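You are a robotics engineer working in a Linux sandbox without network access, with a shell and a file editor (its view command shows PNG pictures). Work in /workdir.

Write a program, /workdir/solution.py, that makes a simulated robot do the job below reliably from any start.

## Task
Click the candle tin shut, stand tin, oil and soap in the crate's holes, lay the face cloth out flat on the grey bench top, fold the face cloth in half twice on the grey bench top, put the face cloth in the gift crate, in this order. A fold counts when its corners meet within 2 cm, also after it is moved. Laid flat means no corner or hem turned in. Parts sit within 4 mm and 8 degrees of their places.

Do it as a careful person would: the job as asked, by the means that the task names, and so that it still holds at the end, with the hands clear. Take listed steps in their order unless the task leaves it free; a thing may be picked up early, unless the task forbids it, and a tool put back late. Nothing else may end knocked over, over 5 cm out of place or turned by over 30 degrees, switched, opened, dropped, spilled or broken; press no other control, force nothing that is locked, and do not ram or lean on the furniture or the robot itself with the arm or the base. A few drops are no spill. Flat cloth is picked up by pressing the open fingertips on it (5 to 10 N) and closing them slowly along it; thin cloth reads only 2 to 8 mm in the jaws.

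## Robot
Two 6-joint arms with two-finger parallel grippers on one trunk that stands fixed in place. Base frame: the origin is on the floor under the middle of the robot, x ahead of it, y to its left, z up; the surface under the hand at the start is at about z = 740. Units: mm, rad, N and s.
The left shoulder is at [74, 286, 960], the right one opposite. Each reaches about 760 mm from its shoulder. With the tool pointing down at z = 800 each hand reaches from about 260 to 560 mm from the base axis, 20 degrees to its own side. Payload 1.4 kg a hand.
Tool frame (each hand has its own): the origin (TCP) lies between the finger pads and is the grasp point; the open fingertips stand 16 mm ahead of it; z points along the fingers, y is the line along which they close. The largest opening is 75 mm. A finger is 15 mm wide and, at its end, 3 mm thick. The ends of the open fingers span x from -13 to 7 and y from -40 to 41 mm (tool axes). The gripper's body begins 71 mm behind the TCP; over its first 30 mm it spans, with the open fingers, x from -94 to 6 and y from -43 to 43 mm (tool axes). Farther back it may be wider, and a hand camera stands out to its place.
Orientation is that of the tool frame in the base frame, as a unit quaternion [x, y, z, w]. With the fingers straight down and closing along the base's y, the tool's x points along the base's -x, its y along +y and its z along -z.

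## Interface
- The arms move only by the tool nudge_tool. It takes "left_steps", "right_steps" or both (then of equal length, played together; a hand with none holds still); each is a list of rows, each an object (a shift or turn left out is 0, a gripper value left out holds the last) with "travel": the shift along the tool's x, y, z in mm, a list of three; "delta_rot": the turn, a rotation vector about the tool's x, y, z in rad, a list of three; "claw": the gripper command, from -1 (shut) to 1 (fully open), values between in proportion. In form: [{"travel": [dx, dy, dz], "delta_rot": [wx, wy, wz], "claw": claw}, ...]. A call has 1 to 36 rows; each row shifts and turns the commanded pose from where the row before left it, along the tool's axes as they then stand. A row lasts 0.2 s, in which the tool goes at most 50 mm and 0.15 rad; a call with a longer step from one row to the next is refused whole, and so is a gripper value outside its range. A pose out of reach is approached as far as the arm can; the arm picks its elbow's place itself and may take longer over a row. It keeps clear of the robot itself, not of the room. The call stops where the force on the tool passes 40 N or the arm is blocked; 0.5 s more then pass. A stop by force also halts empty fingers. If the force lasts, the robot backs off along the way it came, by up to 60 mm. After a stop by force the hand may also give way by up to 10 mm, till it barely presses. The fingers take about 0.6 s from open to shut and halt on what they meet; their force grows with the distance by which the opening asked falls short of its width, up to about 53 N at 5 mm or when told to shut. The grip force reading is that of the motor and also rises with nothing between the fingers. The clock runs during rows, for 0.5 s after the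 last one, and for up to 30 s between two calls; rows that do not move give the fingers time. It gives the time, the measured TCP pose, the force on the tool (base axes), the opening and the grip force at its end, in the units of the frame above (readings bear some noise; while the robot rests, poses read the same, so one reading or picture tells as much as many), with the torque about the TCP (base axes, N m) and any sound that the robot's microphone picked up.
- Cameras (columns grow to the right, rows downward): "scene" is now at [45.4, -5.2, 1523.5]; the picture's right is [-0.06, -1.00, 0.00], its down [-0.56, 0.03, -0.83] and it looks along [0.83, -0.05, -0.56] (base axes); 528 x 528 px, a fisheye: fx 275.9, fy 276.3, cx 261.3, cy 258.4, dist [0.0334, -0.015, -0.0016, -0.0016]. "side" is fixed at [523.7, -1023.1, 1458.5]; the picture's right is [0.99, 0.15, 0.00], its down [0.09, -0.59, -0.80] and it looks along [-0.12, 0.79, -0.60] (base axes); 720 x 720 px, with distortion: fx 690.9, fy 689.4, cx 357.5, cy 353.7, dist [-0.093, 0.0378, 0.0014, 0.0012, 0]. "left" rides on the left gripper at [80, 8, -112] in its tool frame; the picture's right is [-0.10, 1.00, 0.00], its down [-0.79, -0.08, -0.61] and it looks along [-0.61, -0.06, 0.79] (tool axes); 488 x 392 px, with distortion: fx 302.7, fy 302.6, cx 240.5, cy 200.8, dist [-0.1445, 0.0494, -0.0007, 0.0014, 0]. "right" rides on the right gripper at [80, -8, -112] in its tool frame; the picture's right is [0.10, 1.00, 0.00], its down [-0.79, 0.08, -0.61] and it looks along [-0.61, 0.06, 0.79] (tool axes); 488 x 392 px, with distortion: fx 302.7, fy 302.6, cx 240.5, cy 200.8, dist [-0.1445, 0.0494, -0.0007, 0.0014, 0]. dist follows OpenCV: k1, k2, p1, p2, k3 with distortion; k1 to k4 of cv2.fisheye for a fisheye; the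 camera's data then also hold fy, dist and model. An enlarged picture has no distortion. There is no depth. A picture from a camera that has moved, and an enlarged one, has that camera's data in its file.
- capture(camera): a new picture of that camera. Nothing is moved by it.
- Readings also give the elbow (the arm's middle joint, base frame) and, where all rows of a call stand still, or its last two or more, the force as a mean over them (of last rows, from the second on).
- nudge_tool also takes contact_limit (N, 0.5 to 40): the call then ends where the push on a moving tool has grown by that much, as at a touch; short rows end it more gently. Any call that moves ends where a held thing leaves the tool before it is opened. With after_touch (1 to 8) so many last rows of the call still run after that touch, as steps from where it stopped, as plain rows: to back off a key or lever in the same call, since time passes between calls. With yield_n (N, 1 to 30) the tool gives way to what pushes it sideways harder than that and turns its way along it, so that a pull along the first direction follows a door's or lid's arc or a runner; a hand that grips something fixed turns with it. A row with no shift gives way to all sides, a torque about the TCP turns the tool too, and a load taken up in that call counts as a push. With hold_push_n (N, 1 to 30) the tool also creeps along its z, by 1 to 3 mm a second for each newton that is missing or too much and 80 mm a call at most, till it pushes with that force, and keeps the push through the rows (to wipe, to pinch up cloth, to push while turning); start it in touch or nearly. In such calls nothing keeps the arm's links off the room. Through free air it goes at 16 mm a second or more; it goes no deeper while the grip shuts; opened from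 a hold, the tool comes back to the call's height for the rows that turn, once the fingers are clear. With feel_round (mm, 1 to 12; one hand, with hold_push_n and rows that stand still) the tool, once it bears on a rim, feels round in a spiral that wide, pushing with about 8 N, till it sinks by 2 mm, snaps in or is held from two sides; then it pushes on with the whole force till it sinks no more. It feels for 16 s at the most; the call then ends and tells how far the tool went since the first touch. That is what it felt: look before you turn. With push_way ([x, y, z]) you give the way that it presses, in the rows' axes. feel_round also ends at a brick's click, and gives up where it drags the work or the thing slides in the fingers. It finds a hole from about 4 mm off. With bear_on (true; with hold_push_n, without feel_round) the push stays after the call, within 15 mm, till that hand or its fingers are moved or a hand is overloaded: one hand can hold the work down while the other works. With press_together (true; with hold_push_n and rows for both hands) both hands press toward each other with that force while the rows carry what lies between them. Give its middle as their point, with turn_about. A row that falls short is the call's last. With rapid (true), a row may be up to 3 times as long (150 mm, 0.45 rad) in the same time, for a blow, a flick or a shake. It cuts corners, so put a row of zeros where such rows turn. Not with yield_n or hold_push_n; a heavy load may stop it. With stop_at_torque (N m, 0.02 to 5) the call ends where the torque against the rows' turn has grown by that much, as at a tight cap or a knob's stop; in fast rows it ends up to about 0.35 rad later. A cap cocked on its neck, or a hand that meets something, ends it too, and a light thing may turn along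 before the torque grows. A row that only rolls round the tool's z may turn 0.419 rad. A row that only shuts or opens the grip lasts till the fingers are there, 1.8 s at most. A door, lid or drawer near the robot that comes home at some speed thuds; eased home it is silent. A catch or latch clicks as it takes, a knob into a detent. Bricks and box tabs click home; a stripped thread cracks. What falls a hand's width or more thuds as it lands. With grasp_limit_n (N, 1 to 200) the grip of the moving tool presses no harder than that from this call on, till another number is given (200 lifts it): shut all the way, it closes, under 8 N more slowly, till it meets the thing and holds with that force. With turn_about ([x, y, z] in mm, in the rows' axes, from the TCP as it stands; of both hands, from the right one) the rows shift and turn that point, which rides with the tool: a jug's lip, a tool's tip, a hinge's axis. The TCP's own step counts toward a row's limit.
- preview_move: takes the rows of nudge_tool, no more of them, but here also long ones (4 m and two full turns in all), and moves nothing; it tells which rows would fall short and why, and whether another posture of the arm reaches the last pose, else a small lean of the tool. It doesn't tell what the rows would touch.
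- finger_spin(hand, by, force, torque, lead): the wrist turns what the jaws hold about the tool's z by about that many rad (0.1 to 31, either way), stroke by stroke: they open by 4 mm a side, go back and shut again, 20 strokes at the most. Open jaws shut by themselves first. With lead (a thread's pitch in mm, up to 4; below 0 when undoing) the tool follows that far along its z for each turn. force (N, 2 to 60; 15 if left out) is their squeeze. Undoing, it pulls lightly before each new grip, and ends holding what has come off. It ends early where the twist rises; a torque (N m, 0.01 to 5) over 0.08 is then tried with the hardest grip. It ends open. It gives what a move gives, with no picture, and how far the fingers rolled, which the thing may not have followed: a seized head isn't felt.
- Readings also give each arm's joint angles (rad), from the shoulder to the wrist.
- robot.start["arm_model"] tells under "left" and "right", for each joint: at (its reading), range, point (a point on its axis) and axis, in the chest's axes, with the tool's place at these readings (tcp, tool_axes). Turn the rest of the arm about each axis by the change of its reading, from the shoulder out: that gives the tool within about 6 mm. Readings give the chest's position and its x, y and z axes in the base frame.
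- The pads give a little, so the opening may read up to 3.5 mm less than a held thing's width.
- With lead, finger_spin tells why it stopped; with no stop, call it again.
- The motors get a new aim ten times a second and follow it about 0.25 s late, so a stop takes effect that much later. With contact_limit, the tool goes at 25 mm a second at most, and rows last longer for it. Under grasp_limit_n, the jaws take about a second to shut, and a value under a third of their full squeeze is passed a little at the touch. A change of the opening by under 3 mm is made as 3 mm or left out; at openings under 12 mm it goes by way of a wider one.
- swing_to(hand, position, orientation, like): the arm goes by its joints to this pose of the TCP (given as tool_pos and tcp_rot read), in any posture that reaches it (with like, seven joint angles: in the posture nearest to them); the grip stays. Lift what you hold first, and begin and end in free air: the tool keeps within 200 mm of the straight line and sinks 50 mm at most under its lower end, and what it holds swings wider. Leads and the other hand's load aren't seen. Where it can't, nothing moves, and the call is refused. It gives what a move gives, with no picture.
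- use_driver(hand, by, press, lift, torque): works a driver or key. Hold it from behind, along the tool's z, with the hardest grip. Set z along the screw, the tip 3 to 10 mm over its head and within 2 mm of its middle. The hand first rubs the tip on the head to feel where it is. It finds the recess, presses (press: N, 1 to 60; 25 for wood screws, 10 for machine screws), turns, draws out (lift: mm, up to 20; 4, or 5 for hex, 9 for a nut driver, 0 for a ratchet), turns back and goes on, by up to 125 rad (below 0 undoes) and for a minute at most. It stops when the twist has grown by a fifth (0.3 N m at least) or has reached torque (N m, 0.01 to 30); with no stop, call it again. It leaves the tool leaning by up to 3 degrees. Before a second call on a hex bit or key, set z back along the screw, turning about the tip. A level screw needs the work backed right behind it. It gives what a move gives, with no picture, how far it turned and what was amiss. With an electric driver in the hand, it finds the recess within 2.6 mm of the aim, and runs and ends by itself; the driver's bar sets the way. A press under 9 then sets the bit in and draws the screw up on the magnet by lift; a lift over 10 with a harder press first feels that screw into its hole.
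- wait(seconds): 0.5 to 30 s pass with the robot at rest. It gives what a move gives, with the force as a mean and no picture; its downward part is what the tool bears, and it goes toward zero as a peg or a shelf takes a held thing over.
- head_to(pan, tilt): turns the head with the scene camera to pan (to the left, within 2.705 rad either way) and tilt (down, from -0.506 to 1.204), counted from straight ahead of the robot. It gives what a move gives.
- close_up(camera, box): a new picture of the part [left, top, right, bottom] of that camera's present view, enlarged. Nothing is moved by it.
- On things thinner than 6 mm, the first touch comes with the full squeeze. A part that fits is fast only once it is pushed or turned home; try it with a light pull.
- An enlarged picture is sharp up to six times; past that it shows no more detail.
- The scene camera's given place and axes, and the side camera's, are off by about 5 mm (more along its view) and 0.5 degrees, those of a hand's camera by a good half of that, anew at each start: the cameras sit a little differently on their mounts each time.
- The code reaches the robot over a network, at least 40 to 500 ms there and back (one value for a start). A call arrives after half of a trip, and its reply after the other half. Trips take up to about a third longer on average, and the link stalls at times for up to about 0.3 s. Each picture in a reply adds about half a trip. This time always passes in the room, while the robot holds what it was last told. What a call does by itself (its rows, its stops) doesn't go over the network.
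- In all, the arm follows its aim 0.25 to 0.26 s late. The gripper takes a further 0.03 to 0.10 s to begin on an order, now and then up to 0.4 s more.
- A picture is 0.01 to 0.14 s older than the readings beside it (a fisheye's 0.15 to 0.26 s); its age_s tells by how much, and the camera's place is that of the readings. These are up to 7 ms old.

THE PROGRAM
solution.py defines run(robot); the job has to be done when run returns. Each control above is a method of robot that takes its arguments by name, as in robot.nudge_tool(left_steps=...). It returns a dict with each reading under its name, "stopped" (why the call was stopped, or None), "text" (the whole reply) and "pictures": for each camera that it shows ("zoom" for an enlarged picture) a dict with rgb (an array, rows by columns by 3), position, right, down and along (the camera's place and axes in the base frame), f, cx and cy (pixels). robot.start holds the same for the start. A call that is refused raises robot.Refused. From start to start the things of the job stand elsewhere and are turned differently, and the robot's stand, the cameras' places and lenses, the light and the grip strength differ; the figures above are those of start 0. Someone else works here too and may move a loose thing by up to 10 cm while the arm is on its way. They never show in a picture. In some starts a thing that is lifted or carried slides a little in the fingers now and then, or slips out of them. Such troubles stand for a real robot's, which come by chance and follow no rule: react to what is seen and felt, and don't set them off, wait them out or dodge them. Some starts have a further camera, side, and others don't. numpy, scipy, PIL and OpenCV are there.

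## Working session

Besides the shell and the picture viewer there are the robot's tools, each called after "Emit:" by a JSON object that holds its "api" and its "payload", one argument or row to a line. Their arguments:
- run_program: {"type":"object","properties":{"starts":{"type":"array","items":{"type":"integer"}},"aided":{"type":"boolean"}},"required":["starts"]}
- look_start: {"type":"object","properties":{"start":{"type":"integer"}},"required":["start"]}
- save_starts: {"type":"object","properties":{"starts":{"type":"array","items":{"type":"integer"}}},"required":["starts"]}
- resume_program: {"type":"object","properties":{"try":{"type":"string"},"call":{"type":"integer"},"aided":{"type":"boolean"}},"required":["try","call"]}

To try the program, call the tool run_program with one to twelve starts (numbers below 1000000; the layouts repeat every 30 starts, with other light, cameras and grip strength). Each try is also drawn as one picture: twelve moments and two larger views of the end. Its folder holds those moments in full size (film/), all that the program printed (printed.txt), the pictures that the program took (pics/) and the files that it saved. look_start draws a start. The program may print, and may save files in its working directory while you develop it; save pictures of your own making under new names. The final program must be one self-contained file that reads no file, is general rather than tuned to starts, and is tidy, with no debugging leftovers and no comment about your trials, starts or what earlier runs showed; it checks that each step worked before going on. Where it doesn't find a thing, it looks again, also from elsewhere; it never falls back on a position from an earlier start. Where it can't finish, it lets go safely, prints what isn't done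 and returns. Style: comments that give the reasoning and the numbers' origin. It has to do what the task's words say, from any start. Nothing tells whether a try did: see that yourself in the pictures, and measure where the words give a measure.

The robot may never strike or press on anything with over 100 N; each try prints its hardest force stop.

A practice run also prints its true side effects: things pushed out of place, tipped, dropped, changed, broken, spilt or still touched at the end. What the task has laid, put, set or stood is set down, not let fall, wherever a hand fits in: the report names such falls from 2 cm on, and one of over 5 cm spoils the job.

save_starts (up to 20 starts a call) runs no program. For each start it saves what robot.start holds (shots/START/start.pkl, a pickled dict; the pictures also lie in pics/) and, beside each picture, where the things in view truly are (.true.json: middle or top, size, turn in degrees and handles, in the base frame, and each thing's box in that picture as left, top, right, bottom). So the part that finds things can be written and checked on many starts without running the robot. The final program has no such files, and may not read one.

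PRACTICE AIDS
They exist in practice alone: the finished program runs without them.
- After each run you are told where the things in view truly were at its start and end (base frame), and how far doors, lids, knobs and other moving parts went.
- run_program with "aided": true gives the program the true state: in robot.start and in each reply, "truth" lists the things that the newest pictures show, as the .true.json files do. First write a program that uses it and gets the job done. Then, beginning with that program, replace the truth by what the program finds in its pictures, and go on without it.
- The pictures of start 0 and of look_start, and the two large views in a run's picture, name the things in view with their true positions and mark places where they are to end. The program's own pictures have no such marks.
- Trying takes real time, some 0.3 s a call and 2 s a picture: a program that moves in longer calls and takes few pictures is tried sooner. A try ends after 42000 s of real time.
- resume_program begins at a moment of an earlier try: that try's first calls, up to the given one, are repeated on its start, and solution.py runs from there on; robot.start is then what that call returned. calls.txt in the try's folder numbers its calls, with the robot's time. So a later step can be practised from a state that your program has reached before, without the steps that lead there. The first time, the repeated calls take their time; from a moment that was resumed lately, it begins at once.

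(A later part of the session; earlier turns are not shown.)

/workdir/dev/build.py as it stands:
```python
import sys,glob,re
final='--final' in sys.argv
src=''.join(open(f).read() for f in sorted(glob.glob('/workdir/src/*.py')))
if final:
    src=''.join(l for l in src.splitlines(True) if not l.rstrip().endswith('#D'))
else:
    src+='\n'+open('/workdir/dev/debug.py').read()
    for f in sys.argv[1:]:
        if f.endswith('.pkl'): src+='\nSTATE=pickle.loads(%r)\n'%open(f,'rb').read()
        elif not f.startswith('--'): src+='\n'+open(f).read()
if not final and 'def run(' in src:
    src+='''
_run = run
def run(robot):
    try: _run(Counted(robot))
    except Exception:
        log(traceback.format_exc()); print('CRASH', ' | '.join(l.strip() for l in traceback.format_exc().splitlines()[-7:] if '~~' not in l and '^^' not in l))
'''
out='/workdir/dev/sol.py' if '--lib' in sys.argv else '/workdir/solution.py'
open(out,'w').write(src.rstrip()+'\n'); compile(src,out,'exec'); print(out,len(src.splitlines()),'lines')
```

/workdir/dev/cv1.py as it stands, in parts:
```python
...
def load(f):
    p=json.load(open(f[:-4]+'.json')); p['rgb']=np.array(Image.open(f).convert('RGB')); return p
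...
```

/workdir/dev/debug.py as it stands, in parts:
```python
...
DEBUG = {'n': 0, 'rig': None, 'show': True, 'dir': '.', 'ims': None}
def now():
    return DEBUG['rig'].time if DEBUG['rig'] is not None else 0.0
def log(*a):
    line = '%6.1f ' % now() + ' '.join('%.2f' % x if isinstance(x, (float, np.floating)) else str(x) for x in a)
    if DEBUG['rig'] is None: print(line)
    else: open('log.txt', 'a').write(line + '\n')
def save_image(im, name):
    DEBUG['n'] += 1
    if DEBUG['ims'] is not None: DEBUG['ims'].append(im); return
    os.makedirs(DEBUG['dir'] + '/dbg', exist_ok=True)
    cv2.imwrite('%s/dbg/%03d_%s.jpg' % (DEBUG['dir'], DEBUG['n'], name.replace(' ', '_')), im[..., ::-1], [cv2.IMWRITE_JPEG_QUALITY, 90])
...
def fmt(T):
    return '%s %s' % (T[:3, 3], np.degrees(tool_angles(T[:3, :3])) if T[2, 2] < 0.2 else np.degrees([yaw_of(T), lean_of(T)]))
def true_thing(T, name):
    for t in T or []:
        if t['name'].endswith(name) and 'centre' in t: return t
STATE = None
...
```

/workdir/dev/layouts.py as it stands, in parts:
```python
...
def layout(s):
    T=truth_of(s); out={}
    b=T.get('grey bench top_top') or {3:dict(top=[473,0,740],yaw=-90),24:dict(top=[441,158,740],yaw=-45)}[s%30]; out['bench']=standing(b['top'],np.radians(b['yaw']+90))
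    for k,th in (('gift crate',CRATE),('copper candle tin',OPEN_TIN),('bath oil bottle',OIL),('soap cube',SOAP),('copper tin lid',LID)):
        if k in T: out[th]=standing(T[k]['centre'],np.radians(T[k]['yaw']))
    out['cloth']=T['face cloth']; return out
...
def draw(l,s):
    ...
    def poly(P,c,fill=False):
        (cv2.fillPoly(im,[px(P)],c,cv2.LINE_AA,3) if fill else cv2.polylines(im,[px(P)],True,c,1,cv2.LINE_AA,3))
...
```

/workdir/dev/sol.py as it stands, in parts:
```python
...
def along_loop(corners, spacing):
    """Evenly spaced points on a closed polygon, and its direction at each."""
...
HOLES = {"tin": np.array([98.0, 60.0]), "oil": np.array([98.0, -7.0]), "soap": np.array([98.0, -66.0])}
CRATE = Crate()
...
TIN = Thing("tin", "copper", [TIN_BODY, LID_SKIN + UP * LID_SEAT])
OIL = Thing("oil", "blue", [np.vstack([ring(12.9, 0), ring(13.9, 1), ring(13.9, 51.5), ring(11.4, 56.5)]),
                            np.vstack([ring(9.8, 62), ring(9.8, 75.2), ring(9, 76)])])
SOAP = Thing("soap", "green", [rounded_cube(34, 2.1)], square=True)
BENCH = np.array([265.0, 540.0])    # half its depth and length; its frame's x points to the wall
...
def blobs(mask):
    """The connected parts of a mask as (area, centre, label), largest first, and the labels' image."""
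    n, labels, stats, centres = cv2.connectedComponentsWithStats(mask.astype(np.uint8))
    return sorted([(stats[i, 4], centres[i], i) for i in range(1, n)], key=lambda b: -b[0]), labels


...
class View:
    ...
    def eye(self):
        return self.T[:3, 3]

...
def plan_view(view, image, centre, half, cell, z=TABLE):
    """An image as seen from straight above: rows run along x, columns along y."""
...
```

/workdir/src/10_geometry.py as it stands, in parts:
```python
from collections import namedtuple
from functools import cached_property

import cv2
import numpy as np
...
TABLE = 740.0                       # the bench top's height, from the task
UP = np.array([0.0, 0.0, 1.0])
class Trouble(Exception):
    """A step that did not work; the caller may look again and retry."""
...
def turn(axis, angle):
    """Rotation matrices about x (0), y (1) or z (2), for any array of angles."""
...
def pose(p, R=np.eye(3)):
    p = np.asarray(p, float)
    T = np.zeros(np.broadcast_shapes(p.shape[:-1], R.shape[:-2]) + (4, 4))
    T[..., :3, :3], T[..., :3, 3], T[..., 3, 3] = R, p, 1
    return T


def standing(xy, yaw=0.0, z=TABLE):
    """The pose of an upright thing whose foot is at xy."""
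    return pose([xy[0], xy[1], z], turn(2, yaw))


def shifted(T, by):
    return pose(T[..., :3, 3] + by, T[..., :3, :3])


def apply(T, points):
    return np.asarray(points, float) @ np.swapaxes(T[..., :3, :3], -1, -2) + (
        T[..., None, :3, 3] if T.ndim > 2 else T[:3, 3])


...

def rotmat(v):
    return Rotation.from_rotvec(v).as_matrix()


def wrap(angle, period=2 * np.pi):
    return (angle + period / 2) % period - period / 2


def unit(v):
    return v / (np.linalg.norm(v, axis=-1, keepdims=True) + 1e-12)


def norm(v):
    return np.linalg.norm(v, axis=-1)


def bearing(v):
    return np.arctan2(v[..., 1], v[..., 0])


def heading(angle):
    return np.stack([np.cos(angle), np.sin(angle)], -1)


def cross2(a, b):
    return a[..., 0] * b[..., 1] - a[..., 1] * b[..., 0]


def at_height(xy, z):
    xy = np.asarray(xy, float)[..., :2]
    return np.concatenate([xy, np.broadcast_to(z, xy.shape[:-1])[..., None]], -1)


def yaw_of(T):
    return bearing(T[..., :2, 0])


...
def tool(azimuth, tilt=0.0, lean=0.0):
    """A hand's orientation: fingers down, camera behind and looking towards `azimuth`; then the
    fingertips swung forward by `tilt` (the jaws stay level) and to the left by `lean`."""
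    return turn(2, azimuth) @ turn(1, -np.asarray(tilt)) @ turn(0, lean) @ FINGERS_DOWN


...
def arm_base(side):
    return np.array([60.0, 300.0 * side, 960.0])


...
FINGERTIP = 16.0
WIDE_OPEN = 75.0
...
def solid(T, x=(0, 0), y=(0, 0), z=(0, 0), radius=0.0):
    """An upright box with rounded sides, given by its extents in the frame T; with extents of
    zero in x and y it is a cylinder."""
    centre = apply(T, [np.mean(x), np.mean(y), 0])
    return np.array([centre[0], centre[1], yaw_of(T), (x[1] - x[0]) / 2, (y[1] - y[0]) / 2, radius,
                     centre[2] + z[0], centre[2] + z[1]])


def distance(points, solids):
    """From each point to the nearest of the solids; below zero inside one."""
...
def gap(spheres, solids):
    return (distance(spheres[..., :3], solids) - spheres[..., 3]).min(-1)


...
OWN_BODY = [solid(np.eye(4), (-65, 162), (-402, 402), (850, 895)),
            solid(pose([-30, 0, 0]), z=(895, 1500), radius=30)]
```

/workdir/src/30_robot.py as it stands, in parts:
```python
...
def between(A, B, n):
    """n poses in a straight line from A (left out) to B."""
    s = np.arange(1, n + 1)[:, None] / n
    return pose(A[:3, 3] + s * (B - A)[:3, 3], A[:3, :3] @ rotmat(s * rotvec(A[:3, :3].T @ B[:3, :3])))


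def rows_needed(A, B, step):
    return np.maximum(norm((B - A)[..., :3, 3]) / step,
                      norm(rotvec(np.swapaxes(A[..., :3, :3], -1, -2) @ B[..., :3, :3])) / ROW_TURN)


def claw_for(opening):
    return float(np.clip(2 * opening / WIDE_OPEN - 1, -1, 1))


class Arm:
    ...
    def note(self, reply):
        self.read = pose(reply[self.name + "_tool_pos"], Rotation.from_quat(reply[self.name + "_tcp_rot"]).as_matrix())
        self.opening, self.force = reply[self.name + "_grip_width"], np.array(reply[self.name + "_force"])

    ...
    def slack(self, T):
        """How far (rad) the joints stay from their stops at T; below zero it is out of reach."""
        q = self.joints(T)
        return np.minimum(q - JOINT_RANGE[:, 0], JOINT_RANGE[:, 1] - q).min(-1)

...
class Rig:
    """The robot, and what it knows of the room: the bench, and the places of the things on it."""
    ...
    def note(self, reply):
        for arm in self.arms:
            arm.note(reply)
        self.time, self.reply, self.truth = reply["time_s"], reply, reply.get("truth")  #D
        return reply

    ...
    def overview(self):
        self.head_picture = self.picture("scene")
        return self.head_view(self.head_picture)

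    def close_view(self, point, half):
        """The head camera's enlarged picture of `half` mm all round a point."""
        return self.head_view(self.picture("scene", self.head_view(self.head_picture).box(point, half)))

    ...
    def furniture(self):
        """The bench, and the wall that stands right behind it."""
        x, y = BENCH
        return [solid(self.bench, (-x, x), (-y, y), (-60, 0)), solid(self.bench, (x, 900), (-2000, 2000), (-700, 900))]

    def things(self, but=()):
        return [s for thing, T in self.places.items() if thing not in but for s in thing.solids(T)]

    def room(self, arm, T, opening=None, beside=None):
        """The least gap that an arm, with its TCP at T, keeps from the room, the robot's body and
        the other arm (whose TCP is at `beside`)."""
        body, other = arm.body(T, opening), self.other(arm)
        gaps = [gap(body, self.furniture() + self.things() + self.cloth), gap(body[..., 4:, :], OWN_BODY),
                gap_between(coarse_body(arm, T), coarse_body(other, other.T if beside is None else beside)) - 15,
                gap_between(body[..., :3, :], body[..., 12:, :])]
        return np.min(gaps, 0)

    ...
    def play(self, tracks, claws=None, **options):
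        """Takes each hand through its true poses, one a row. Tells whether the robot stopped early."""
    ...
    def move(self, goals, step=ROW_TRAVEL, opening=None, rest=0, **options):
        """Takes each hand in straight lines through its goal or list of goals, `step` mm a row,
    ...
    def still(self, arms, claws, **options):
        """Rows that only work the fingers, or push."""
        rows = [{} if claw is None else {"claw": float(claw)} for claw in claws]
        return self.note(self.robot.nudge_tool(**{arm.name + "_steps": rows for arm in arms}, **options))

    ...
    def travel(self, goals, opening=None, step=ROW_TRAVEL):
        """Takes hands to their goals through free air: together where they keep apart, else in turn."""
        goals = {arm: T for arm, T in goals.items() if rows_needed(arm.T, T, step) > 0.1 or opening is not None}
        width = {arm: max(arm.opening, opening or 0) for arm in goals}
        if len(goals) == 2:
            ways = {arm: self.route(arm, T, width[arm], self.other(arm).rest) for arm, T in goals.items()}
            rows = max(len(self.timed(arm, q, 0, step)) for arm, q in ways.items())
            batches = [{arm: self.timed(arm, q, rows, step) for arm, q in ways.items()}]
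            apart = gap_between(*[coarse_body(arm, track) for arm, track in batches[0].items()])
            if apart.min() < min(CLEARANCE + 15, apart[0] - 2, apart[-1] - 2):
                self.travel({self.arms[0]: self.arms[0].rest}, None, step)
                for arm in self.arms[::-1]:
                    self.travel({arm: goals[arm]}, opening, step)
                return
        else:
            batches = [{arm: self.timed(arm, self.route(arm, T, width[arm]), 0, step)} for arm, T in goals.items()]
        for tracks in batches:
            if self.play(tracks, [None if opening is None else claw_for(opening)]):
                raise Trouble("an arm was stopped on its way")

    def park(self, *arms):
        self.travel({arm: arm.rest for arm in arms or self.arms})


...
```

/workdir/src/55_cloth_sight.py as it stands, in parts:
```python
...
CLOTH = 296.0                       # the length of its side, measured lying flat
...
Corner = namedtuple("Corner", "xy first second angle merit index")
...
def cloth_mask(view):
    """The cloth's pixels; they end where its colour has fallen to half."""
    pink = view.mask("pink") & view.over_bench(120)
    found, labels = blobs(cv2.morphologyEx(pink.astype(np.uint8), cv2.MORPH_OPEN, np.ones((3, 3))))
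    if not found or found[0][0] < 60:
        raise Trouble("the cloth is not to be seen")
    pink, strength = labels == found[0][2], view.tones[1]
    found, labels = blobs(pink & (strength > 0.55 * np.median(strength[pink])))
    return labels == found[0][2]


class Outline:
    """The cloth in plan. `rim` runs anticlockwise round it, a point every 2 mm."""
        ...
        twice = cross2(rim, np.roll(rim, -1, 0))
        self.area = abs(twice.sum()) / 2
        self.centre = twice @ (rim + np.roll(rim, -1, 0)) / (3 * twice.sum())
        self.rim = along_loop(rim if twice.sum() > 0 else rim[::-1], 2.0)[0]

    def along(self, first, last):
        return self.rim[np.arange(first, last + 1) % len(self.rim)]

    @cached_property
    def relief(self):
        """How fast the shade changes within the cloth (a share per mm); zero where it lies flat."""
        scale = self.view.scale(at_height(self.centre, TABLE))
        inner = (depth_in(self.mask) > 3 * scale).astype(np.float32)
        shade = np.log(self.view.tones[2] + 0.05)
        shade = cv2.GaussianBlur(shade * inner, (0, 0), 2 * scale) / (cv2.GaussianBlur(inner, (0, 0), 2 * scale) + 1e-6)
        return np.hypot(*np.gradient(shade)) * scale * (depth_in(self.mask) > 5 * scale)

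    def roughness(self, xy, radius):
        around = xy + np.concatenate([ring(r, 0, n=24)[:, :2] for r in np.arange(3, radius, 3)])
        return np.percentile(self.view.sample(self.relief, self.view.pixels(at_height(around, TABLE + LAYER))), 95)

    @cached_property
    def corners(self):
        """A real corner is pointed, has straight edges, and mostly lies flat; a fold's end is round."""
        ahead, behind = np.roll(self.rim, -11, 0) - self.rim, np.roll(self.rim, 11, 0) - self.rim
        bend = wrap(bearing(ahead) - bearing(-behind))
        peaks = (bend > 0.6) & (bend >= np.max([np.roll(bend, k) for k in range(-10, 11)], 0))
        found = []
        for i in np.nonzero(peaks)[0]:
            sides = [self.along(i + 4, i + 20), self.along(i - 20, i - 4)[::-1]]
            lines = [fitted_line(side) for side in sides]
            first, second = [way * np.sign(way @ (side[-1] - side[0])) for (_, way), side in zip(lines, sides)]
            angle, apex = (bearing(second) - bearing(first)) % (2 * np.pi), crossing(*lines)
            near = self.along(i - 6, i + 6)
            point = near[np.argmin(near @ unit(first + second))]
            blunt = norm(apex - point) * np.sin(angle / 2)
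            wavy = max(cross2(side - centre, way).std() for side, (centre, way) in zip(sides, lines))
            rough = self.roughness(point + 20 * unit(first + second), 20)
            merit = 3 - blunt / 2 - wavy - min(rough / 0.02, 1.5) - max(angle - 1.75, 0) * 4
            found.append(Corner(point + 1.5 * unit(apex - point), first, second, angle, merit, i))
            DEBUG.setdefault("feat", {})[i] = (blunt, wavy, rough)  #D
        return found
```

View /workdir/dev/m1.png

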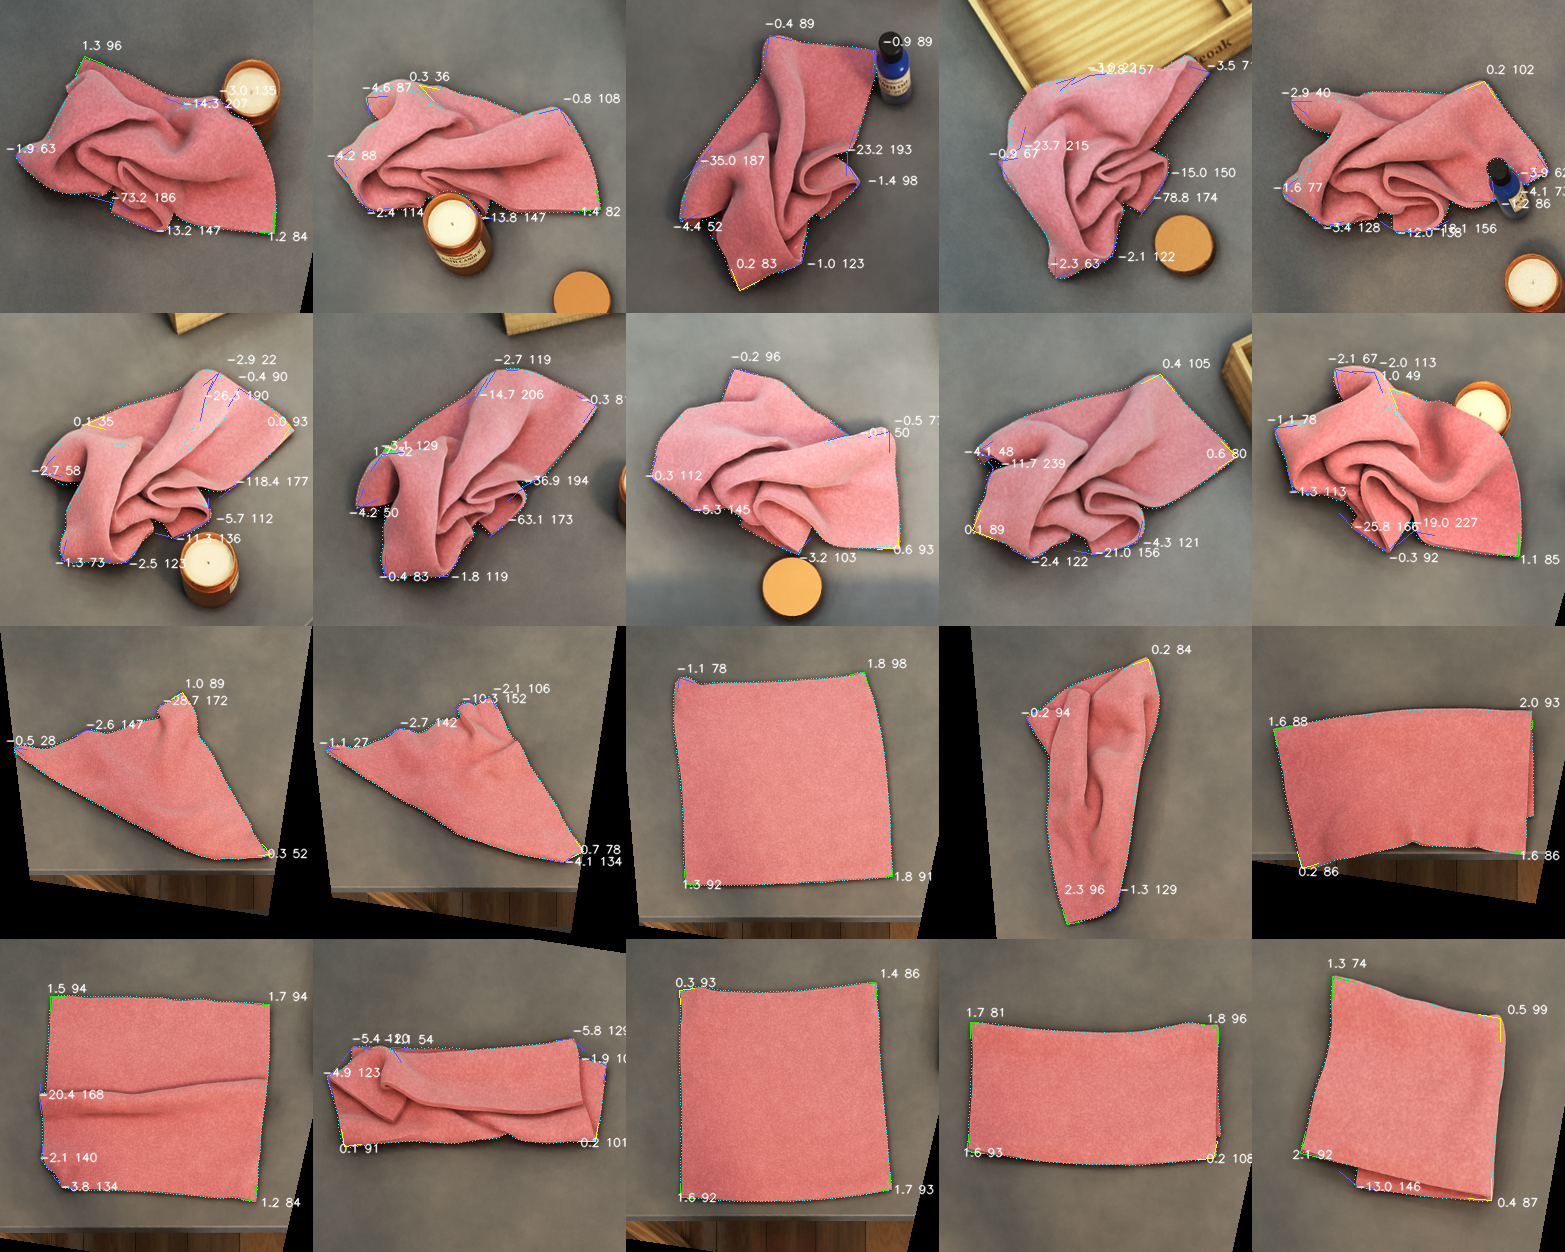

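```bash
cd /workdir && python3 - <<'E'
s=open('src/55_cloth_sight.py').read()
s=s.replace("""    found, labels = blobs(pink & (strength > 0.55 * np.median(strength[pink])))
""","""    nearby = cv2.dilate(np.minimum(strength, np.median(strength[pink])) * pink, np.ones((5, 5)))
    found, labels = blobs(pink & (strength > 0.5 * nearby))
""")
s=s.replace("""            rough = self.roughness(point + 20 * unit(first + second), 20)
            merit = 3 - blunt / 2 - wavy - min(rough / 0.02, 1.5) - max(angle - 1.75, 0) * 4
""","""            rough = self.roughness(point + 30 * unit(first + second), 28)
            merit = norm(point - self.centre) / 60 - blunt / 3 - wavy / 2 - min(rough / 0.03, 1) - 4 * max(angle - 1.7, 0)
""")
s+='''
    @cached_property
    def quad(self):
        """Where on the rim its four outermost corners are, anticlockwise."""
        yaw = np.radians(cv2.minAreaRect(self.rim.astype(np.float32))[2])
        return np.argmax(heading(yaw + np.pi / 4 + np.arange(4) * np.pi / 2) @ self.rim.T, 1)

    def edge(self, first, last):
        """The rim between two of its points."""
        return self.along(first, first + (last - first) % len(self.rim))

    @cached_property
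    def edges(self):
        return [self.edge(a, b) for a, b in zip(self.quad, np.roll(self.quad, -1))]

    @cached_property
    def sides(self):
        return np.array([norm(edge[-1] - edge[0]) for edge in self.edges])

    def lies_flat(self):
        """A corner or hem turned in, or a pleat, would shorten a side or cost area."""
        points = self.rim[self.quad]
        square = [any(norm(c.xy - p) < 8 and abs(c.angle - np.pi / 2) < 0.3 for c in self.corners) for p in points]
        return (self.whole and all(square) and self.area > 0.96 * CLOTH ** 2 and self.sides.min() > CLOTH - 13
                and abs(norm(points[0] - points[2]) - norm(points[1] - points[3])) < 28)


def look_at_cloth(rig):
    """The cloth's outline, with both arms out of the way."""
    rig.park()
    rig.note(rig.robot.wait(seconds=0.5))
    rough = Outline(rig.overview())
    low, high = rough.rim.min(0), rough.rim.max(0)
    outline = Outline(rig.close_view(at_height((low + high) / 2, TABLE), norm(rough.rim - (low + high) / 2).max() + 45))
    (x, y), size, yaw = cv2.minAreaRect(outline.rim.astype(np.float32))
    half = np.array(size) / 2
    rig.cloth = [solid(standing((x, y), np.radians(yaw)), (-half[0], half[0]), (-half[1], half[1]), (0, 45))]
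    show_cloth(rig, outline)  #D
    return outline
'''
open('src/55_cloth_sight.py','w').write(s)

s=open('src/30_robot.py').read()
s=s.replace('''    def room(self, arm, T, opening=None, beside=None):
        """The least gap that an arm, with its TCP at T, keeps from the room, the robot's body and
        the other arm (whose TCP is at `beside`)."""
        body, other = arm.body(T, opening), self.other(arm)
        gaps = [gap(body, self.furniture() + self.things() + self.cloth), gap(body[..., 4:, :], OWN_BODY),
''','''    def room(self, arm, T, opening=None, beside=None, solids=None):
        """The least gap that an arm, with its TCP at T, keeps from the room (or the given solids),
        the robot's body and the other arm (whose TCP is at `beside`)."""
        body, other = arm.body(T, opening), self.other(arm)
        solids = self.furniture() + self.things() + self.cloth if solids is None else solids
        gaps = [gap(body, solids), gap(body[..., 4:, :], OWN_BODY),
''')
s=s.replace('''        return [solid(self.bench, (-x, x), (-y, y), (-60, 0)), solid(self.bench, (x, 900), (-2000, 2000), (-700, 900))]
''','''        return [solid(self.bench, (-x, x), (-y, y), (-60, 0)), self.wall()]

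    def wall(self):
        return solid(self.bench, (BENCH[0], 900), (-2000, 2000), (-700, 900))
''').replace('"""The bench, and the wall that stands right behind it."""\n        x, y = BENCH','x, y = BENCH').replace('''    def wall(self):
''','''    def wall(self):
        """It stands right behind the bench."""
''')
s=s.replace("if rows_needed(arm.T, T, step) > 0.1 or opening","if rows_needed(arm.T, T, step) > 0.3 or opening")
open('src/30_robot.py','w').write(s)
s=open('src/10_geometry.py').read()
s=s.replace("from functools import cached_property\n","from functools import cached_property\nfrom itertools import permutations\n")
s=s.replace('''def rotmat(v):
    return Rotation.from_rotvec(v).as_matrix()
''','''def rotmat(v):
    angle = norm(v)[..., None, None]
    K = np.cross(np.eye(3), unit(v)[..., None, :])
    return np.eye(3) + np.sin(angle) * K + (1 - np.cos(angle)) * K @ K
''')
s=s.replace('''    return pose([xy[0], xy[1], z], turn(2, yaw))''','''    return pose(at_height(xy, z), turn(2, yaw))''')
open('src/10_geometry.py','w').write(s)
E
cat > src/60_cloth_moves.py <<'E'


# ------------------------------------------------------ carrying the cloth
# All work on the cloth is one kind of move: pinch it, lift it, and draw it down onto a site.
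# The pinches ride in a frame whose x points from them to the cloth's body.

# Its place in that frame, the lines along which the jaws may close (each with a cost), and the
# opening to begin with: 30 mm gathers only the top layer, 60 mm all of them.
Pinch = namedtuple("Pinch", "at closings opening")
# Where a hand holds, at the start and once the cloth hangs, and its azimuth in the frame.
Hold = namedtuple("Hold", "pinch spread azimuth")
HOVER = 75.0
GRIPPED = 1.2                       # empty jaws read under 1 mm, cloth 2 mm or more


def fingertips(T):
    return T[..., :3, 3] + FINGERTIP * T[..., :3, 2]


def reaching(arm, tips, R, free=1.0, swing=0.0, step=0.04):
    """Poses with the fingertips at `tips`, swung outward from the orientation R as the reach needs
    (else by `swing`), and their cost, which is infinite out of reach. Unless `free`, the jaws stay level."""
    hinge, jaws = at_height(heading(bearing(tips - arm_base(arm.side)) - np.pi / 2), 0), R[..., 1]
    level = jaws * (jaws * hinge).sum(-1, keepdims=True)
    swings = np.arange(-0.32, 1.3, step)
    R = rotmat(unit(level + np.asarray(free)[..., None] * (hinge - level))[..., None, :] * swings[:, None]) @ R[..., None, :, :]
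    T = pose(tips[..., None, :] - FINGERTIP * R[..., 2] + 6 * abs(R[..., 2:, 0]) * UP, R)      # the tip is 12 mm wide
    lowest = apply(T, [(100, 0, -105), (-94, 45, -56), (-94, -45, -56)])[..., 2].min(-1)     # camera and body
    cost = np.where((arm.slack(T) > 0.1) & (lowest > TABLE + 18), abs(swings - np.asarray(swing)[..., None]), np.inf)
    return np.take_along_axis(T, cost.argmin(-1)[..., None, None, None], -3)[..., 0, :, :], cost.min(-1)


def stations(frame, rows):
    """Poses from rows of x, height, yaw and the angle by which the fingers point towards +x."""
    x, height, yaw, over = np.array([tuple(row) + (0, 0)[:4 - len(row)] for row in rows], float).T
    return frame[..., None, :, :] @ pose(np.c_[x, 0 * x, height], turn(2, yaw) @ turn(1, -over))


def holding(arm, frames, at, azimuth, free=1.0, swing=0.0, step=0.04):
    """The poses and costs of a hand that rides in the frames."""
    tips = (frames @ np.concatenate([at_height(at, 0), np.ones(np.shape(at)[:-1] + (1,))], -1)[..., None])[..., :3, 0]
    swing = swing * np.minimum((tips[..., 2] - TABLE) / 250, 1)
    return reaching(arm, tips, frames[..., :3, :3] @ tool(azimuth), free, swing, step)


def free_sites(rig, footprint, run, count=900):
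    """Frames on the bench in which the points of `footprint` lie on it, clear of its edges, of
    the things and of the robot's shoulder plate, which would hide them. `run` are points that the
    hanging cloth passes."""
    rng, n = np.random.default_rng(2), 40000
    sites = rig.bench @ pose(at_height(rng.uniform(-BENCH, BENCH, (n, 2)), 0), turn(2, rng.uniform(-np.pi, np.pi, n)))
    for points, edge, plate in ((footprint, 14, 45), (run, -25, 25)):
        outline = at_height(along_loop(np.array(points, float), 30)[0], 10)
        spots = apply(sites, np.vstack([at_height(points, 10), outline]))
        inside = BENCH - abs(apply(inv(rig.bench), spots)[..., :2])
        sites = sites[((inside.min(-1) > edge) & (distance(spots + 120 * UP, OWN_BODY) > plate)
                       & (distance(spots, rig.things() + [rig.wall()]) > 22)).all(-1)]
    near = np.min([norm(sites[:, :2, 3] - arm_base(side)[:2]) for side in (1, -1)], 0) < 720
    return sites[near][:count]


class Carry:
    """A planned move of the cloth: which hand holds where, and the poses that it goes through."""

    def __init__(self, rig, holds, start, lift, site, lay, swing):
        keys = np.concatenate([stations(start, [(0, 8)] + lift), stations(site, lay)])
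        pieces = [between(A, B, int(rows_needed(A, B, 22)) + 1) for A, B in zip(keys, keys[1:])]
        self.frames, self.top = np.concatenate(pieces), sum(map(len, pieces[:len(lift) + 1]))
        self.rig, self.holds, self.start, self.site = rig, holds, start, site
        progress = np.clip(np.arange(len(self.frames)) / self.top, 0, 1)[:, None]
        free = np.maximum.accumulate(np.clip((self.frames[:, 2, 3] - TABLE - 15) / 60, 0, 1))
        self.tracks, self.down, self.feasible = {}, {}, True
        for arm, hold in holds.items():
            at = hold.pinch.at + progress ** 3 * np.subtract(hold.spread, hold.pinch.at)
            self.tracks[arm], cost = holding(arm, self.frames, at, hold.azimuth, free, swing)
            self.down[arm], reach = holding(arm, stations(start, [(0, HOVER), (0, 35), (0, 0)]), hold.pinch.at,
                                            hold.azimuth, np.array([1, 0.3, 0]))
            self.feasible &= np.isfinite(cost.sum() + reach.sum())

    def clear(self):
        """Whether the arms keep clear of everything but the bench, and the hanging cloth of the things."""
        rig = self.rig
        ways = {arm: np.concatenate([self.down[arm], self.tracks[arm][::2], self.tracks[arm][-1:]]) for arm in self.holds}
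        for arm, way in ways.items():
            other, opening = rig.other(arm), self.holds[arm].pinch.opening
            solids = rig.things() + [rig.wall()]
            if rig.room(arm, way, opening, ways.get(other, other.rest), solids).min() < 7:
                return False
        return True

    def pinch(self, arm):
        """Presses the open fingertips on the cloth and closes them along it, as the task says.
        A miss is tried again, a little wider and firmer."""
        rig, spot, first = self.rig, self.down[arm][-1], self.holds[arm].pinch.opening
        for attempt in range(4):
            opening = min(first + 3 * attempt, WIDE_OPEN)
            push = dict(hold_push_n=(7 if first < 50 else 9) + attempt)
            rig.move({arm: shifted(spot, UP * 25)}, 15, opening)
            rig.move({arm: shifted(spot, UP * 8)}, 8, contact_limit=4)
            rig.still([arm], [None] * 5, push_way=(-arm.T[2, :3]).tolist(), **push)
            for _ in range(4):      # cloth that slips under a fingertip may end the call early
                claws = [claw_for(w) for w in np.arange(arm.opening - 4, 7, -4)] + [-1, None]
                if not rig.still([arm], claws, push_way=(-arm.T[2, :3]).tolist(), **push)["stopped"]:
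                    break
            log("pinch", arm.name, fmt(arm.T), "off", fingertips(arm.T) - fingertips(spot), "w", arm.opening, arm.force)  #D
            rig.move({arm: shifted(arm.T, UP * 10)}, 10)
            if arm.opening > GRIPPED:
                return
            rig.still([arm], [claw_for(opening), None])
        raise Trouble("the cloth could not be pinched")

    def follow(self, first, last):
        """Goes along a part of the tracks; after a stop, on from the nearest pose."""
        for _ in range(4):
            if not self.rig.move({arm: track[first:last] for arm, track in self.tracks.items()}, 30):
                return
            if all(arm.opening < GRIPPED for arm in self.holds):
                raise Trouble("the cloth slipped out")
            first += np.argmin(sum(norm(track[first:last, :3, 3] - arm.T[:3, 3]) for arm, track in self.tracks.items()))
        raise Trouble("the cloth could not be carried on")

    def let_go(self, drift=0.0, opening=36.0):
        """Opens the fingers while they drift apart, which draws out what the pinches had gathered."""
        rig, arms = self.rig, list(self.holds)
        outward = {arm: self.site[:3, 1] * np.sign(hold.spread[1]) * drift for arm, hold in self.holds.items()}
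        rig.play({arm: between(arm.T, shifted(arm.T, outward[arm] + UP * abs(arm.T[2, 1]) * opening / 2), 5) for arm in arms},
                 [claw_for(w) for w in np.linspace(max(arm.opening for arm in arms) + 5, opening, 5)])
        rig.move({arm: [shifted(arm.T, UP * 15), reaching(arm, fingertips(arm.T) + UP * HOVER, arm.T[:3, :3])[0]]
                  for arm in arms}, 15)

    def run(self, drift=0.0):
        rig = self.rig
        try:
            rig.travel({arm: down[0] for arm, down in self.down.items()}, max(h.pinch.opening for h in self.holds.values()))
            rig.move({arm: down[1] for arm, down in self.down.items()}, 20)
            for arm in self.holds:
                self.pinch(arm)
            trace(rig, "pinched")  #D
            self.follow(0, self.top)
            trace(rig, "lifted")  #D
            self.follow(self.top, len(self.frames))
            trace(rig, "laid")  #D
        finally:
            self.let_go(drift)


def plan_carry(rig, start, pinches, spreads, lift, sites, costs, lay, swing=0.0):
    """The cheapest clear Carry, or None. `lift` is its way up from the frame `start`, `lay` its way
    down onto one of the sites, each of which has a cost of its own."""
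    near, far = stations(start, [(0, 0), lift[-1]]), stations(sites, [lay[0], lay[-1]])
    plans = []
    for arms in permutations(rig.arms, len(pinches)):
        choices = []
        for arm, pinch, spread in zip(arms, pinches, spreads):
            options = []
            for closing, penalty in pinch.closings:
                for azimuth in (closing + np.pi / 2, closing - np.pi / 2):
                    first = holding(arm, near, pinch.at, azimuth, np.array([0, 1]), swing)[1]
                    if np.isfinite(first.sum()):
                        last = holding(arm, far, spread, azimuth, 1.0, swing, 0.16)[1]
                        options.append((Hold(pinch, spread, azimuth), penalty + first[0] + last @ (0.3, 1)))
            choices.append(options)
        for chosen in product(*choices):
            total = costs + sum(cost for _, cost in chosen)
            best = np.argsort(total)
            plans += [(total[i], dict(zip(arms, [hold for hold, _ in chosen])), sites[i])
                      for i in best[np.isfinite(total[best])][[0, 1, 2, 4, 8, 16, 32, 64, 128][:0] or slice(0, 12)]]
    for total, holds, site in sorted(plans, key=lambda plan: plan[0])[:80]:
        carry = Carry(rig, holds, start, lift, site, lay, swing)
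        if carry.feasible and carry.clear():
            carry.cost = total
            return carry
E
python3 - <<'E'
s=open('/workdir/src/60_cloth_moves.py').read()
s=s.replace("""            best = np.argsort(total)
            plans += [(total[i], dict(zip(arms, [hold for hold, _ in chosen])), sites[i])
                      for i in best[np.isfinite(total[best])][[0, 1, 2, 4, 8, 16, 32, 64, 128][:0] or slice(0, 12)]]
""","""            best = np.argsort(total)[:np.isfinite(total).sum()]
            plans += [(total[i], dict(zip(arms, [hold for hold, _ in chosen])), sites[i])
                      for i in best[[k * k for k in range(10) if k * k < len(best)]]]
""")
open('/workdir/src/60_cloth_moves.py','w').write(s)
E
sed -i 's/^from itertools import permutations/from itertools import permutations, product/' src/10_geometry.py
cat > src/65_cloth_work.py <<'E'


# ---------------------------------------------------- laying the cloth flat
QUARTER = np.pi / 2
SQUARE = [(-15, -150), (285, -150), (285, 150), (-15, 150)]        # the flat cloth, from its held hem


def fold_costs(rig, sites):
    """What it costs both hands to pinch the middles of two opposite hems of a cloth laid on each site."""
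    costs = []
    for yaw in (0, QUARTER, np.pi, -QUARTER):
        frames = sites @ pose([135, 0, 0], turn(2, yaw))
        costs.append(sum(np.min([holding(arm, frames, (0, 132 * arm.side), azimuth, 0.0, 0.0, 0.16)[1]
                                 for azimuth in (QUARTER, -QUARTER)], 0) for arm in rig.arms)
                     + np.where(frames[:, 0, 0] > 0.5, 1 - frames[:, 0, 0], np.inf))
    return np.min(costs, 0)


def flat_sites(rig):
    sites = free_sites(rig, SQUARE, [(350, -150), (350, 150)], 6000)
    costs = fold_costs(rig, sites) + norm(apply(sites, [(135, 0, 0)])[:, 0, :2] - (430, 0)) / 400
    best = np.argsort(costs)[:min(np.isfinite(costs).sum(), 700)]
    if not len(best):
        raise Trouble("there is no room on the bench for the cloth within both hands' reach")
    return sites[best], costs[best]


def corner_spot(corner, hem, closing, opening):
    """Where to pinch so that both fingertips stand on a corner, next to its edge `hem`."""
    other = corner.second if hem is corner.first else corner.first
    if corner.angle < 1.1:          # a narrow tip is simply taken between the fingers
        return corner.xy + 26 * unit(hem + other)
    from_hem, from_other = (9 + opening / 2 * abs(cross2(edge, heading(closing))) for edge in (hem, other))
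    return corner.xy + (other * from_hem + hem * from_other) / np.sin(corner.angle)


def hem_pairs(outline):
    """Pairs of corners with what may be a whole hem between them, each with its merit."""
    pairs = []
    for a, b in permutations(outline.corners, 2):
        length, edge = norm(b.xy - a.xy), outline.edge(a.index, b.index)
        bow = abs(cross2(edge - a.xy, unit(b.xy - a.xy))).max()
        if CLOTH - 65 < length < CLOTH + 15 and bow < 38 and max(a.angle, b.angle) < 2.0:
            pairs.append((min(a.merit, b.merit) - bow / 25 - max(CLOTH - 15 - length, 0) / 40, a, b))
    return pairs


def plan_hem_lay(rig, outline, a, b, sites, costs):
    """Both hands take a hem by its corners, let the cloth hang and draw it out over the bench."""
    along = unit(b.xy - a.xy)
    opening = 36.0 if outline.area > 0.8 * CLOTH ** 2 else 30.0
    spots = [corner_spot(a, a.first, bearing(along) + np.pi / 4, opening + 6),
             corner_spot(b, b.second, bearing(along) - np.pi / 4, opening + 6)]
    start = standing(np.mean(spots, 0), bearing(spots[1] - spots[0]) + QUARTER)
    half = norm(spots[1] - spots[0]) / 2
    # The ridge that a pinch raises takes some cloth; wrinkles in the hem give some back.
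    wide = half - 8 + min((CLOTH - norm(b.xy - a.xy)) / 2, 15)
    pinches = [Pinch((0, side * half), [(QUARTER, 0.2), (side * np.pi / 4, 0.1), (-side * np.pi / 4, 0.1), (0, 0)], opening)
               for side in (1, -1)]
    # The hands travel farther than they sink, so that the cloth is drawn taut behind them.
    lay = [(320, 330), (320, 280), (285, 215), (220, 150), (150, 90), (80, 40), (30, 14), (0, 6)]
    return plan_carry(rig, start, pinches, [(0, wide), (0, -wide)], [(5, 40), (60, 180), (90, 320)],
                      sites, costs + 0.5 * (sites[:, 0, 0] > 0), lay, 0.6)


def plan_corner_lay(rig, corner, home):
    """One hand lets the cloth hang from a corner. Drawn out sideways from there it lies doubled
    along its diagonal, as a triangle with two hems free."""
    inward = unit(corner.first + corner.second)
    start = standing(corner.xy + 27 * inward, bearing(inward))
    plans = []
    for side in (1, -1):        # the side of the track on which the triangle's apex comes to lie
        sites = free_sites(rig, [(-20, 0), (255, 125 * side), (385, -135 * side)], [(440, -70), (440, 70)], 3000)
        costs = norm(apply(sites, [(200, 0, 0)])[:, 0, :2] - home) / 100 + 1 - side * sites[:, :2, 1] @ unit(home)
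        best, yaw = np.argsort(costs)[:300], -side * QUARTER
        lay = [(420, 410, yaw), (420, 350, yaw), (330, 220, yaw), (220, 110, 0.9 * yaw), (100, 35, 0.7 * yaw), (0, 8, 0.5 * yaw)]
        plans.append(plan_carry(rig, start, [Pinch((0, 0), [(QUARTER, 0)], 34.0)], [(0, 0)],
                                [(5, 40), (60, 200), (100, 400)], sites[best], costs[best], lay))
    return min(filter(None, plans), key=lambda carry: carry.cost, default=None)


def lay_flat(rig, rng):
    """Lays the cloth out again and again until it is seen to lie flat: by a hem if one shows, else
    by a corner. A little chance in the choice keeps it from repeating a move that leads nowhere."""
    sites, costs = flat_sites(rig)
    home, last, stuck, area = apply(sites[0], (135, 0, 0))[:2], np.zeros(2), 0, 0.0
    for _ in range(16):
        outline = look_at_cloth(rig)
        if outline.lies_flat():
            return outline
        stuck = stuck + 1 if abs(outline.area - area) < 0.08 * CLOTH ** 2 else 0
        area, carry = outline.area, None
        pairs = [(merit + rng.normal(0, 0.2 + 0.4 * stuck), a, b) for merit, a, b in hem_pairs(outline)]
        for merit, a, b in sorted(pairs, key=lambda pair: -pair[0]):
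            if carry is None and merit > -1 and (stuck < 2 or area > 0.8 * CLOTH ** 2):
                carry = plan_hem_lay(rig, outline, a, b, sites, costs)
                log("hem", a.xy, b.xy, merit, bool(carry))  #D
        # Hung from any point, the cloth's lowest point is a real corner: so the far end comes next.
        for corner in sorted(outline.corners, key=lambda c: rng.normal(0, 0.2) - c.merit + 2 * (norm(c.xy - last) < 60))[:5]:
            if carry is None:
                carry, stuck = plan_corner_lay(rig, corner, home), 0
                log("corner", corner.xy, corner.merit, bool(carry))  #D
        if carry is None:
            raise Trouble("no corner of the cloth is within reach")
        log("carry", [(arm.name, round(np.degrees(h.azimuth))) for arm, h in carry.holds.items()], fmt(carry.site), carry.cost)  #D
        last = carry.site[:2, 3]
        try:
            carry.run(14.0)
        except Trouble as trouble:
            log("trouble", trouble)  #D
            pass
    raise Trouble("the cloth would not lie flat")
E
cat >> dev/debug.py <<'E'
def gauge(rig):
    if 'tc' not in DEBUG: DEBUG['tc'] = STATE['extra'].get('tc') if STATE else true_thing(rig.start.get('truth'), 'crate')
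    tc = true_thing(rig.truth, 'crate') or DEBUG['tc']
    return rig.places[CRATE] @ inv(standing(tc['centre'], np.radians(tc['yaw']))) if tc else np.eye(4)
def true_corners(rig):
    t = true_thing(rig.truth, 'cloth')
    return apply(gauge(rig), t['own_corners']) if t else np.zeros((0, 3))
def trace(rig, tag):
    log(tag, [a.opening for a in rig.arms], np.round(true_corners(rig) - [0, 0, 740]).astype(int).tolist())
def draw_outline(o, size=390, C=(), note=''):
    half = max(norm(o.rim - o.centre).max() + 15, 130); cell = 2 * half / size
    im, grid = plan_view(o.view, o.view.rgb, o.centre, half, cell, TABLE + 3); im = np.ascontiguousarray(im[::-1, ::-1]).astype(np.uint8)
    P = lambda p: tuple(int(v) for v in (o.centre + half - np.asarray(p)[:2])[::-1] / cell)
    for p in o.rim[::2]: cv2.circle(im, P(p), 0, (0, 255, 255))
    for c in o.corners:
        if c.merit < -1.5: continue
        cv2.line(im, P(c.xy), P(c.xy + 20 * c.first), (0, 255, 0)); cv2.line(im, P(c.xy), P(c.xy + 20 * c.second), (0, 255, 0))
        q = np.clip(P(c.xy - 6 * (c.first + c.second)), (0, 10), size - 30); cv2.putText(im, '%.1f' % c.merit, tuple(map(int, q)), 0, .5, (255, 255, 255), 1, cv2.LINE_AA)
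    for p in C: cv2.circle(im, P(p), 3, (0, 0, 255), -1)
    cv2.putText(im, note, (4, size - 6), 0, .55, (255, 255, 0), 1, cv2.LINE_AA)
    return im
def show_cloth(rig, o):
    C = true_corners(rig); t = true_thing(rig.truth, 'cloth') or {}
    log('CLOTH area %.2f' % (o.area / CLOTH ** 2), 'sides', o.sides.round(), 'true', t.get('lies_open'), norm(C - np.roll(C, -1, 0))[:4].round(), t.get('top_z'))
    save_image(draw_outline(o, 390, C, 't=%.0f a=%.2f' % (now(), o.area / CLOTH ** 2)), 'cloth')
    v = o.view; pickle.dump(dict(rgb=v.rgb.astype(np.uint8), f=v.focal[0], cx=v.centre[0] + .5, cy=v.centre[1] + .5, T=v.T, bench=rig.bench, crate=rig.places[CRATE], C=C, truth=t), open('dbg/%03d_cloth.pkl' % DEBUG['n'], 'wb'))
E
python3 dev/build.py --lib
cat > dev/mock.py <<'E'
__name__='x'
exec(open('/workdir/dev/layouts.py').read())
def mock_rig(s,items=False):
    S=pickle.load(open(f'/workdir/shots/{s}/start.pkl','rb'))
    class R: start=S
    rig=Rig(R); DEBUG['rig']=None; l=layout(s); rig.bench=l['bench']
    rig.places={k:v for k,v in l.items() if isinstance(k,Thing) and (items or k is CRATE)}
    if not items:
        for th in (TIN,OIL,SOAP): rig.places[th]=l[CRATE]@pose([*HOLES[th.name],5])
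    for a in rig.arms: a.read=a.rest
    return rig,l
E
cat > dev/t1.py <<'E'
exec(open('/workdir/dev/mock.py').read())
ims=[]
for s in range(30):
    rig,l=mock_rig(s); im,poly=draw(l,s); t0=time.time()
    try:
        sites,costs=flat_sites(rig); home=apply(sites[0],(135,0,0))[:2]; t1=time.time()
        C=np.array(l['cloth']['own_corners']); d=bearing(np.array(l['cloth']['centre'])-C[2])
        c=plan_corner_lay(rig,Corner(C[2,:2],heading(d-.78),heading(d+.78),1.57,1,0),home); t2=time.time()
        res=None
        if c:
            side=1 if abs(wrap(yaw_of(c.frames[-1])-yaw_of(c.site)+.78))<.1 else -1
            P=apply(c.site,at_height([(-20,0),(255,125*side),(385,-135*side)],0))[:,:2]; poly(P,(200,0,200)); P=P[::-1] if side==1 else P
            K=[Corner(P[i],unit(P[(i+1)%3]-P[i]),unit(P[i-1]-P[i]),[.8,1.57,.8][i],1,0) for i in range(3)]
            class O: area=40000
            res=[plan_hem_lay(rig,O,K[i],K[i+1],sites,costs) for i in (0,1)]
            for r in res:
                if r: poly(apply(r.site,at_height(SQUARE,0)),(0,150,0))
        print(s,len(sites),home,'%.2f'%costs[0],c and (list(c.holds)[0].name,round(c.cost,2)),res and [r and round(r.cost,2) for r in res],'%.1f %.1f %.1f'%(t1-t0,t2-t1,time.time()-t2))
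    except Trouble as e: print(s,e)
    ims.append(im)
cv2.imwrite('/workdir/dev/m1.png',np.vstack([np.hstack(ims[i:i+5]) for i in range(0,30,5)]))
E
python3 dev/t1.py
```

```text
/workdir/dev/sol.py 1549 linesTraceback (most recent call last):
  File "/workdir/dev/t1.py", line 1, in <module>
    exec(open('/workdir/dev/mock.py').read())
    ~~~~^^^^^^^^^^^^^^^^^^^^^^^^^^^^^^^^^^^^^
  File "<string>", line 2, in <module>
  File "<string>", line 1, in <module>
  File "<string>", line 1545, in <module>
NameError: name 'run' is not defined
```

```bash
cd /workdir && sed -i "s/if not final and 'def run(' in src:/if not final and '\\\\ndef run(' in src:/" dev/build.py && grep -n "def run(" dev/build.py && python3 dev/build.py --lib && python3 dev/t1.py
```

```text
11:if not final and '\ndef run(' in src:
14:def run(robot):
/workdir/dev/sol.py 1543 lines
0 618 [483.4  19.8] 0.14 ('right', np.float64(0.86)) [np.float64(1.58), np.float64(1.76)] 2.9 4.0 0.7
1 610 [480.3 -12.6] 0.13 ('right', np.float64(0.74)) [np.float64(1.69), np.float64(1.51)] 3.0 3.8 0.6
2 484 [401.3 196.8] 0.50 ('left', np.float64(0.4)) [np.float64(1.25), None] 2.8 3.6 0.7
3 700 [423.    2.9] 0.03 ('right', np.float64(0.59)) [np.float64(0.73), np.float64(0.68)] 2.7 3.9 0.8
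4 661 [428.3  12.2] 0.03 ('right', np.float64(0.53)) [np.float64(1.04), np.float64(1.1)] 2.6 3.3 0.7
5 700 [426.    3.2] 0.01 None None 2.4 4.0 0.0
6 700 [426.    3.2] 0.01 ('right', np.float64(0.61)) [np.float64(0.64), np.float64(0.74)] 2.2 3.4 1.2
7 700 [426.7  -5.9] 0.02 ('right', np.float64(0.53)) [np.float64(0.71), np.float64(0.8)] 2.5 3.4 0.8
8 11 [361.8 202.7] 0.53 None None 2.0 3.3 0.0
9 700 [478.3  12.2] 0.12 ('right', np.float64(0.6)) [np.float64(1.67), np.float64(1.76)] 2.6 3.4 0.7
10 700 [429.3  -2.2] 0.01 ('right', np.float64(0.39)) [np.float64(0.25), np.float64(0.71)] 2.6 3.6 1.6
11 700 [433.4   1.2] 0.01 ('right', np.float64(0.62)) [np.float64(0.96), np.float64(0.96)] 2.7 3.3 0.9
12 91 [481.9 199.9] 1.00 ('left', np.float64(0.57)) [np.float64(2.89), None] 2.7 3.7 0.2
13 348 [491.8  98.9] 0.30 ('left', np.float64(0.59)) [np.float64(2.76), np.float64(2.34)] 2.5 3.4 1.6
14 700 [432.2  11.3] 0.03 ('right', np.float64(0.56)) [np.float64(0.67), np.float64(0.7)] 2.5 3.2 0.7
15 700 [429.3  -2.2] 0.01 ('right', np.float64(0.47)) [np.float64(0.7), np.float64(0.67)] 2.7 3.5 0.8
16 700 [430.4  -6. ] 0.04 ('right', np.float64(0.5)) [np.float64(0.68), np.float64(0.67)] 2.8 3.6 0.8
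17 700 [441.8  -1.1] 0.03 ('right', np.float64(0.52)) [np.float64(1.17), np.float64(1.14)] 3.0 3.7 0.7
18 4 [436.4 225.6] 1.15 ('left', np.float64(0.43)) [np.float64(2.01), None] 2.3 3.8 0.3
19 there is no room on the bench for the cloth within both hands' reach
20 700 [433.4   1.2] 0.01 ('right', np.float64(0.56)) [np.float64(1.0), np.float64(1.12)] 2.4 3.7 0.8
21 685 [483.4  19.8] 0.14 ('right', np.float64(0.74)) [np.float64(1.58), np.float64(1.76)] 2.6 3.5 0.8
22 700 [429.3  -2.2] 0.01 ('right', np.float64(0.47)) [np.float64(0.7), np.float64(0.67)] 2.8 3.7 0.7
23 700 [441.8  -1.1] 0.03 ('right', np.float64(0.52)) [np.float64(1.17), np.float64(1.14)] 2.9 3.5 0.9
24 42 [397.  161.7] 0.42 ('left', np.float64(0.43)) [np.float64(1.51), np.float64(2.28)] 2.4 3.7 0.7
25 640 [483.4  19.8] 0.14 ('right', np.float64(0.74)) [np.float64(1.58), np.float64(1.76)] 2.7 3.6 0.8
26 582 [483.4  19.8] 0.14 ('right', np.float64(0.74)) [np.float64(1.58), np.float64(1.76)] 2.7 3.5 0.7
27 108 [435.8 114.5] 0.29 ('left', np.float64(0.75)) [np.float64(0.91), np.float64(1.5)] 2.0 3.5 0.3
28 700 [434.7  21.1] 0.06 ('right', np.float64(0.59)) [np.float64(0.97), np.float64(0.94)] 2.4 3.3 1.5
29 700 [429.3  -2.2] 0.01 ('right', np.float64(0.47)) [np.float64(0.7), np.float64(0.67)] 2.6 3.7 0.8
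```

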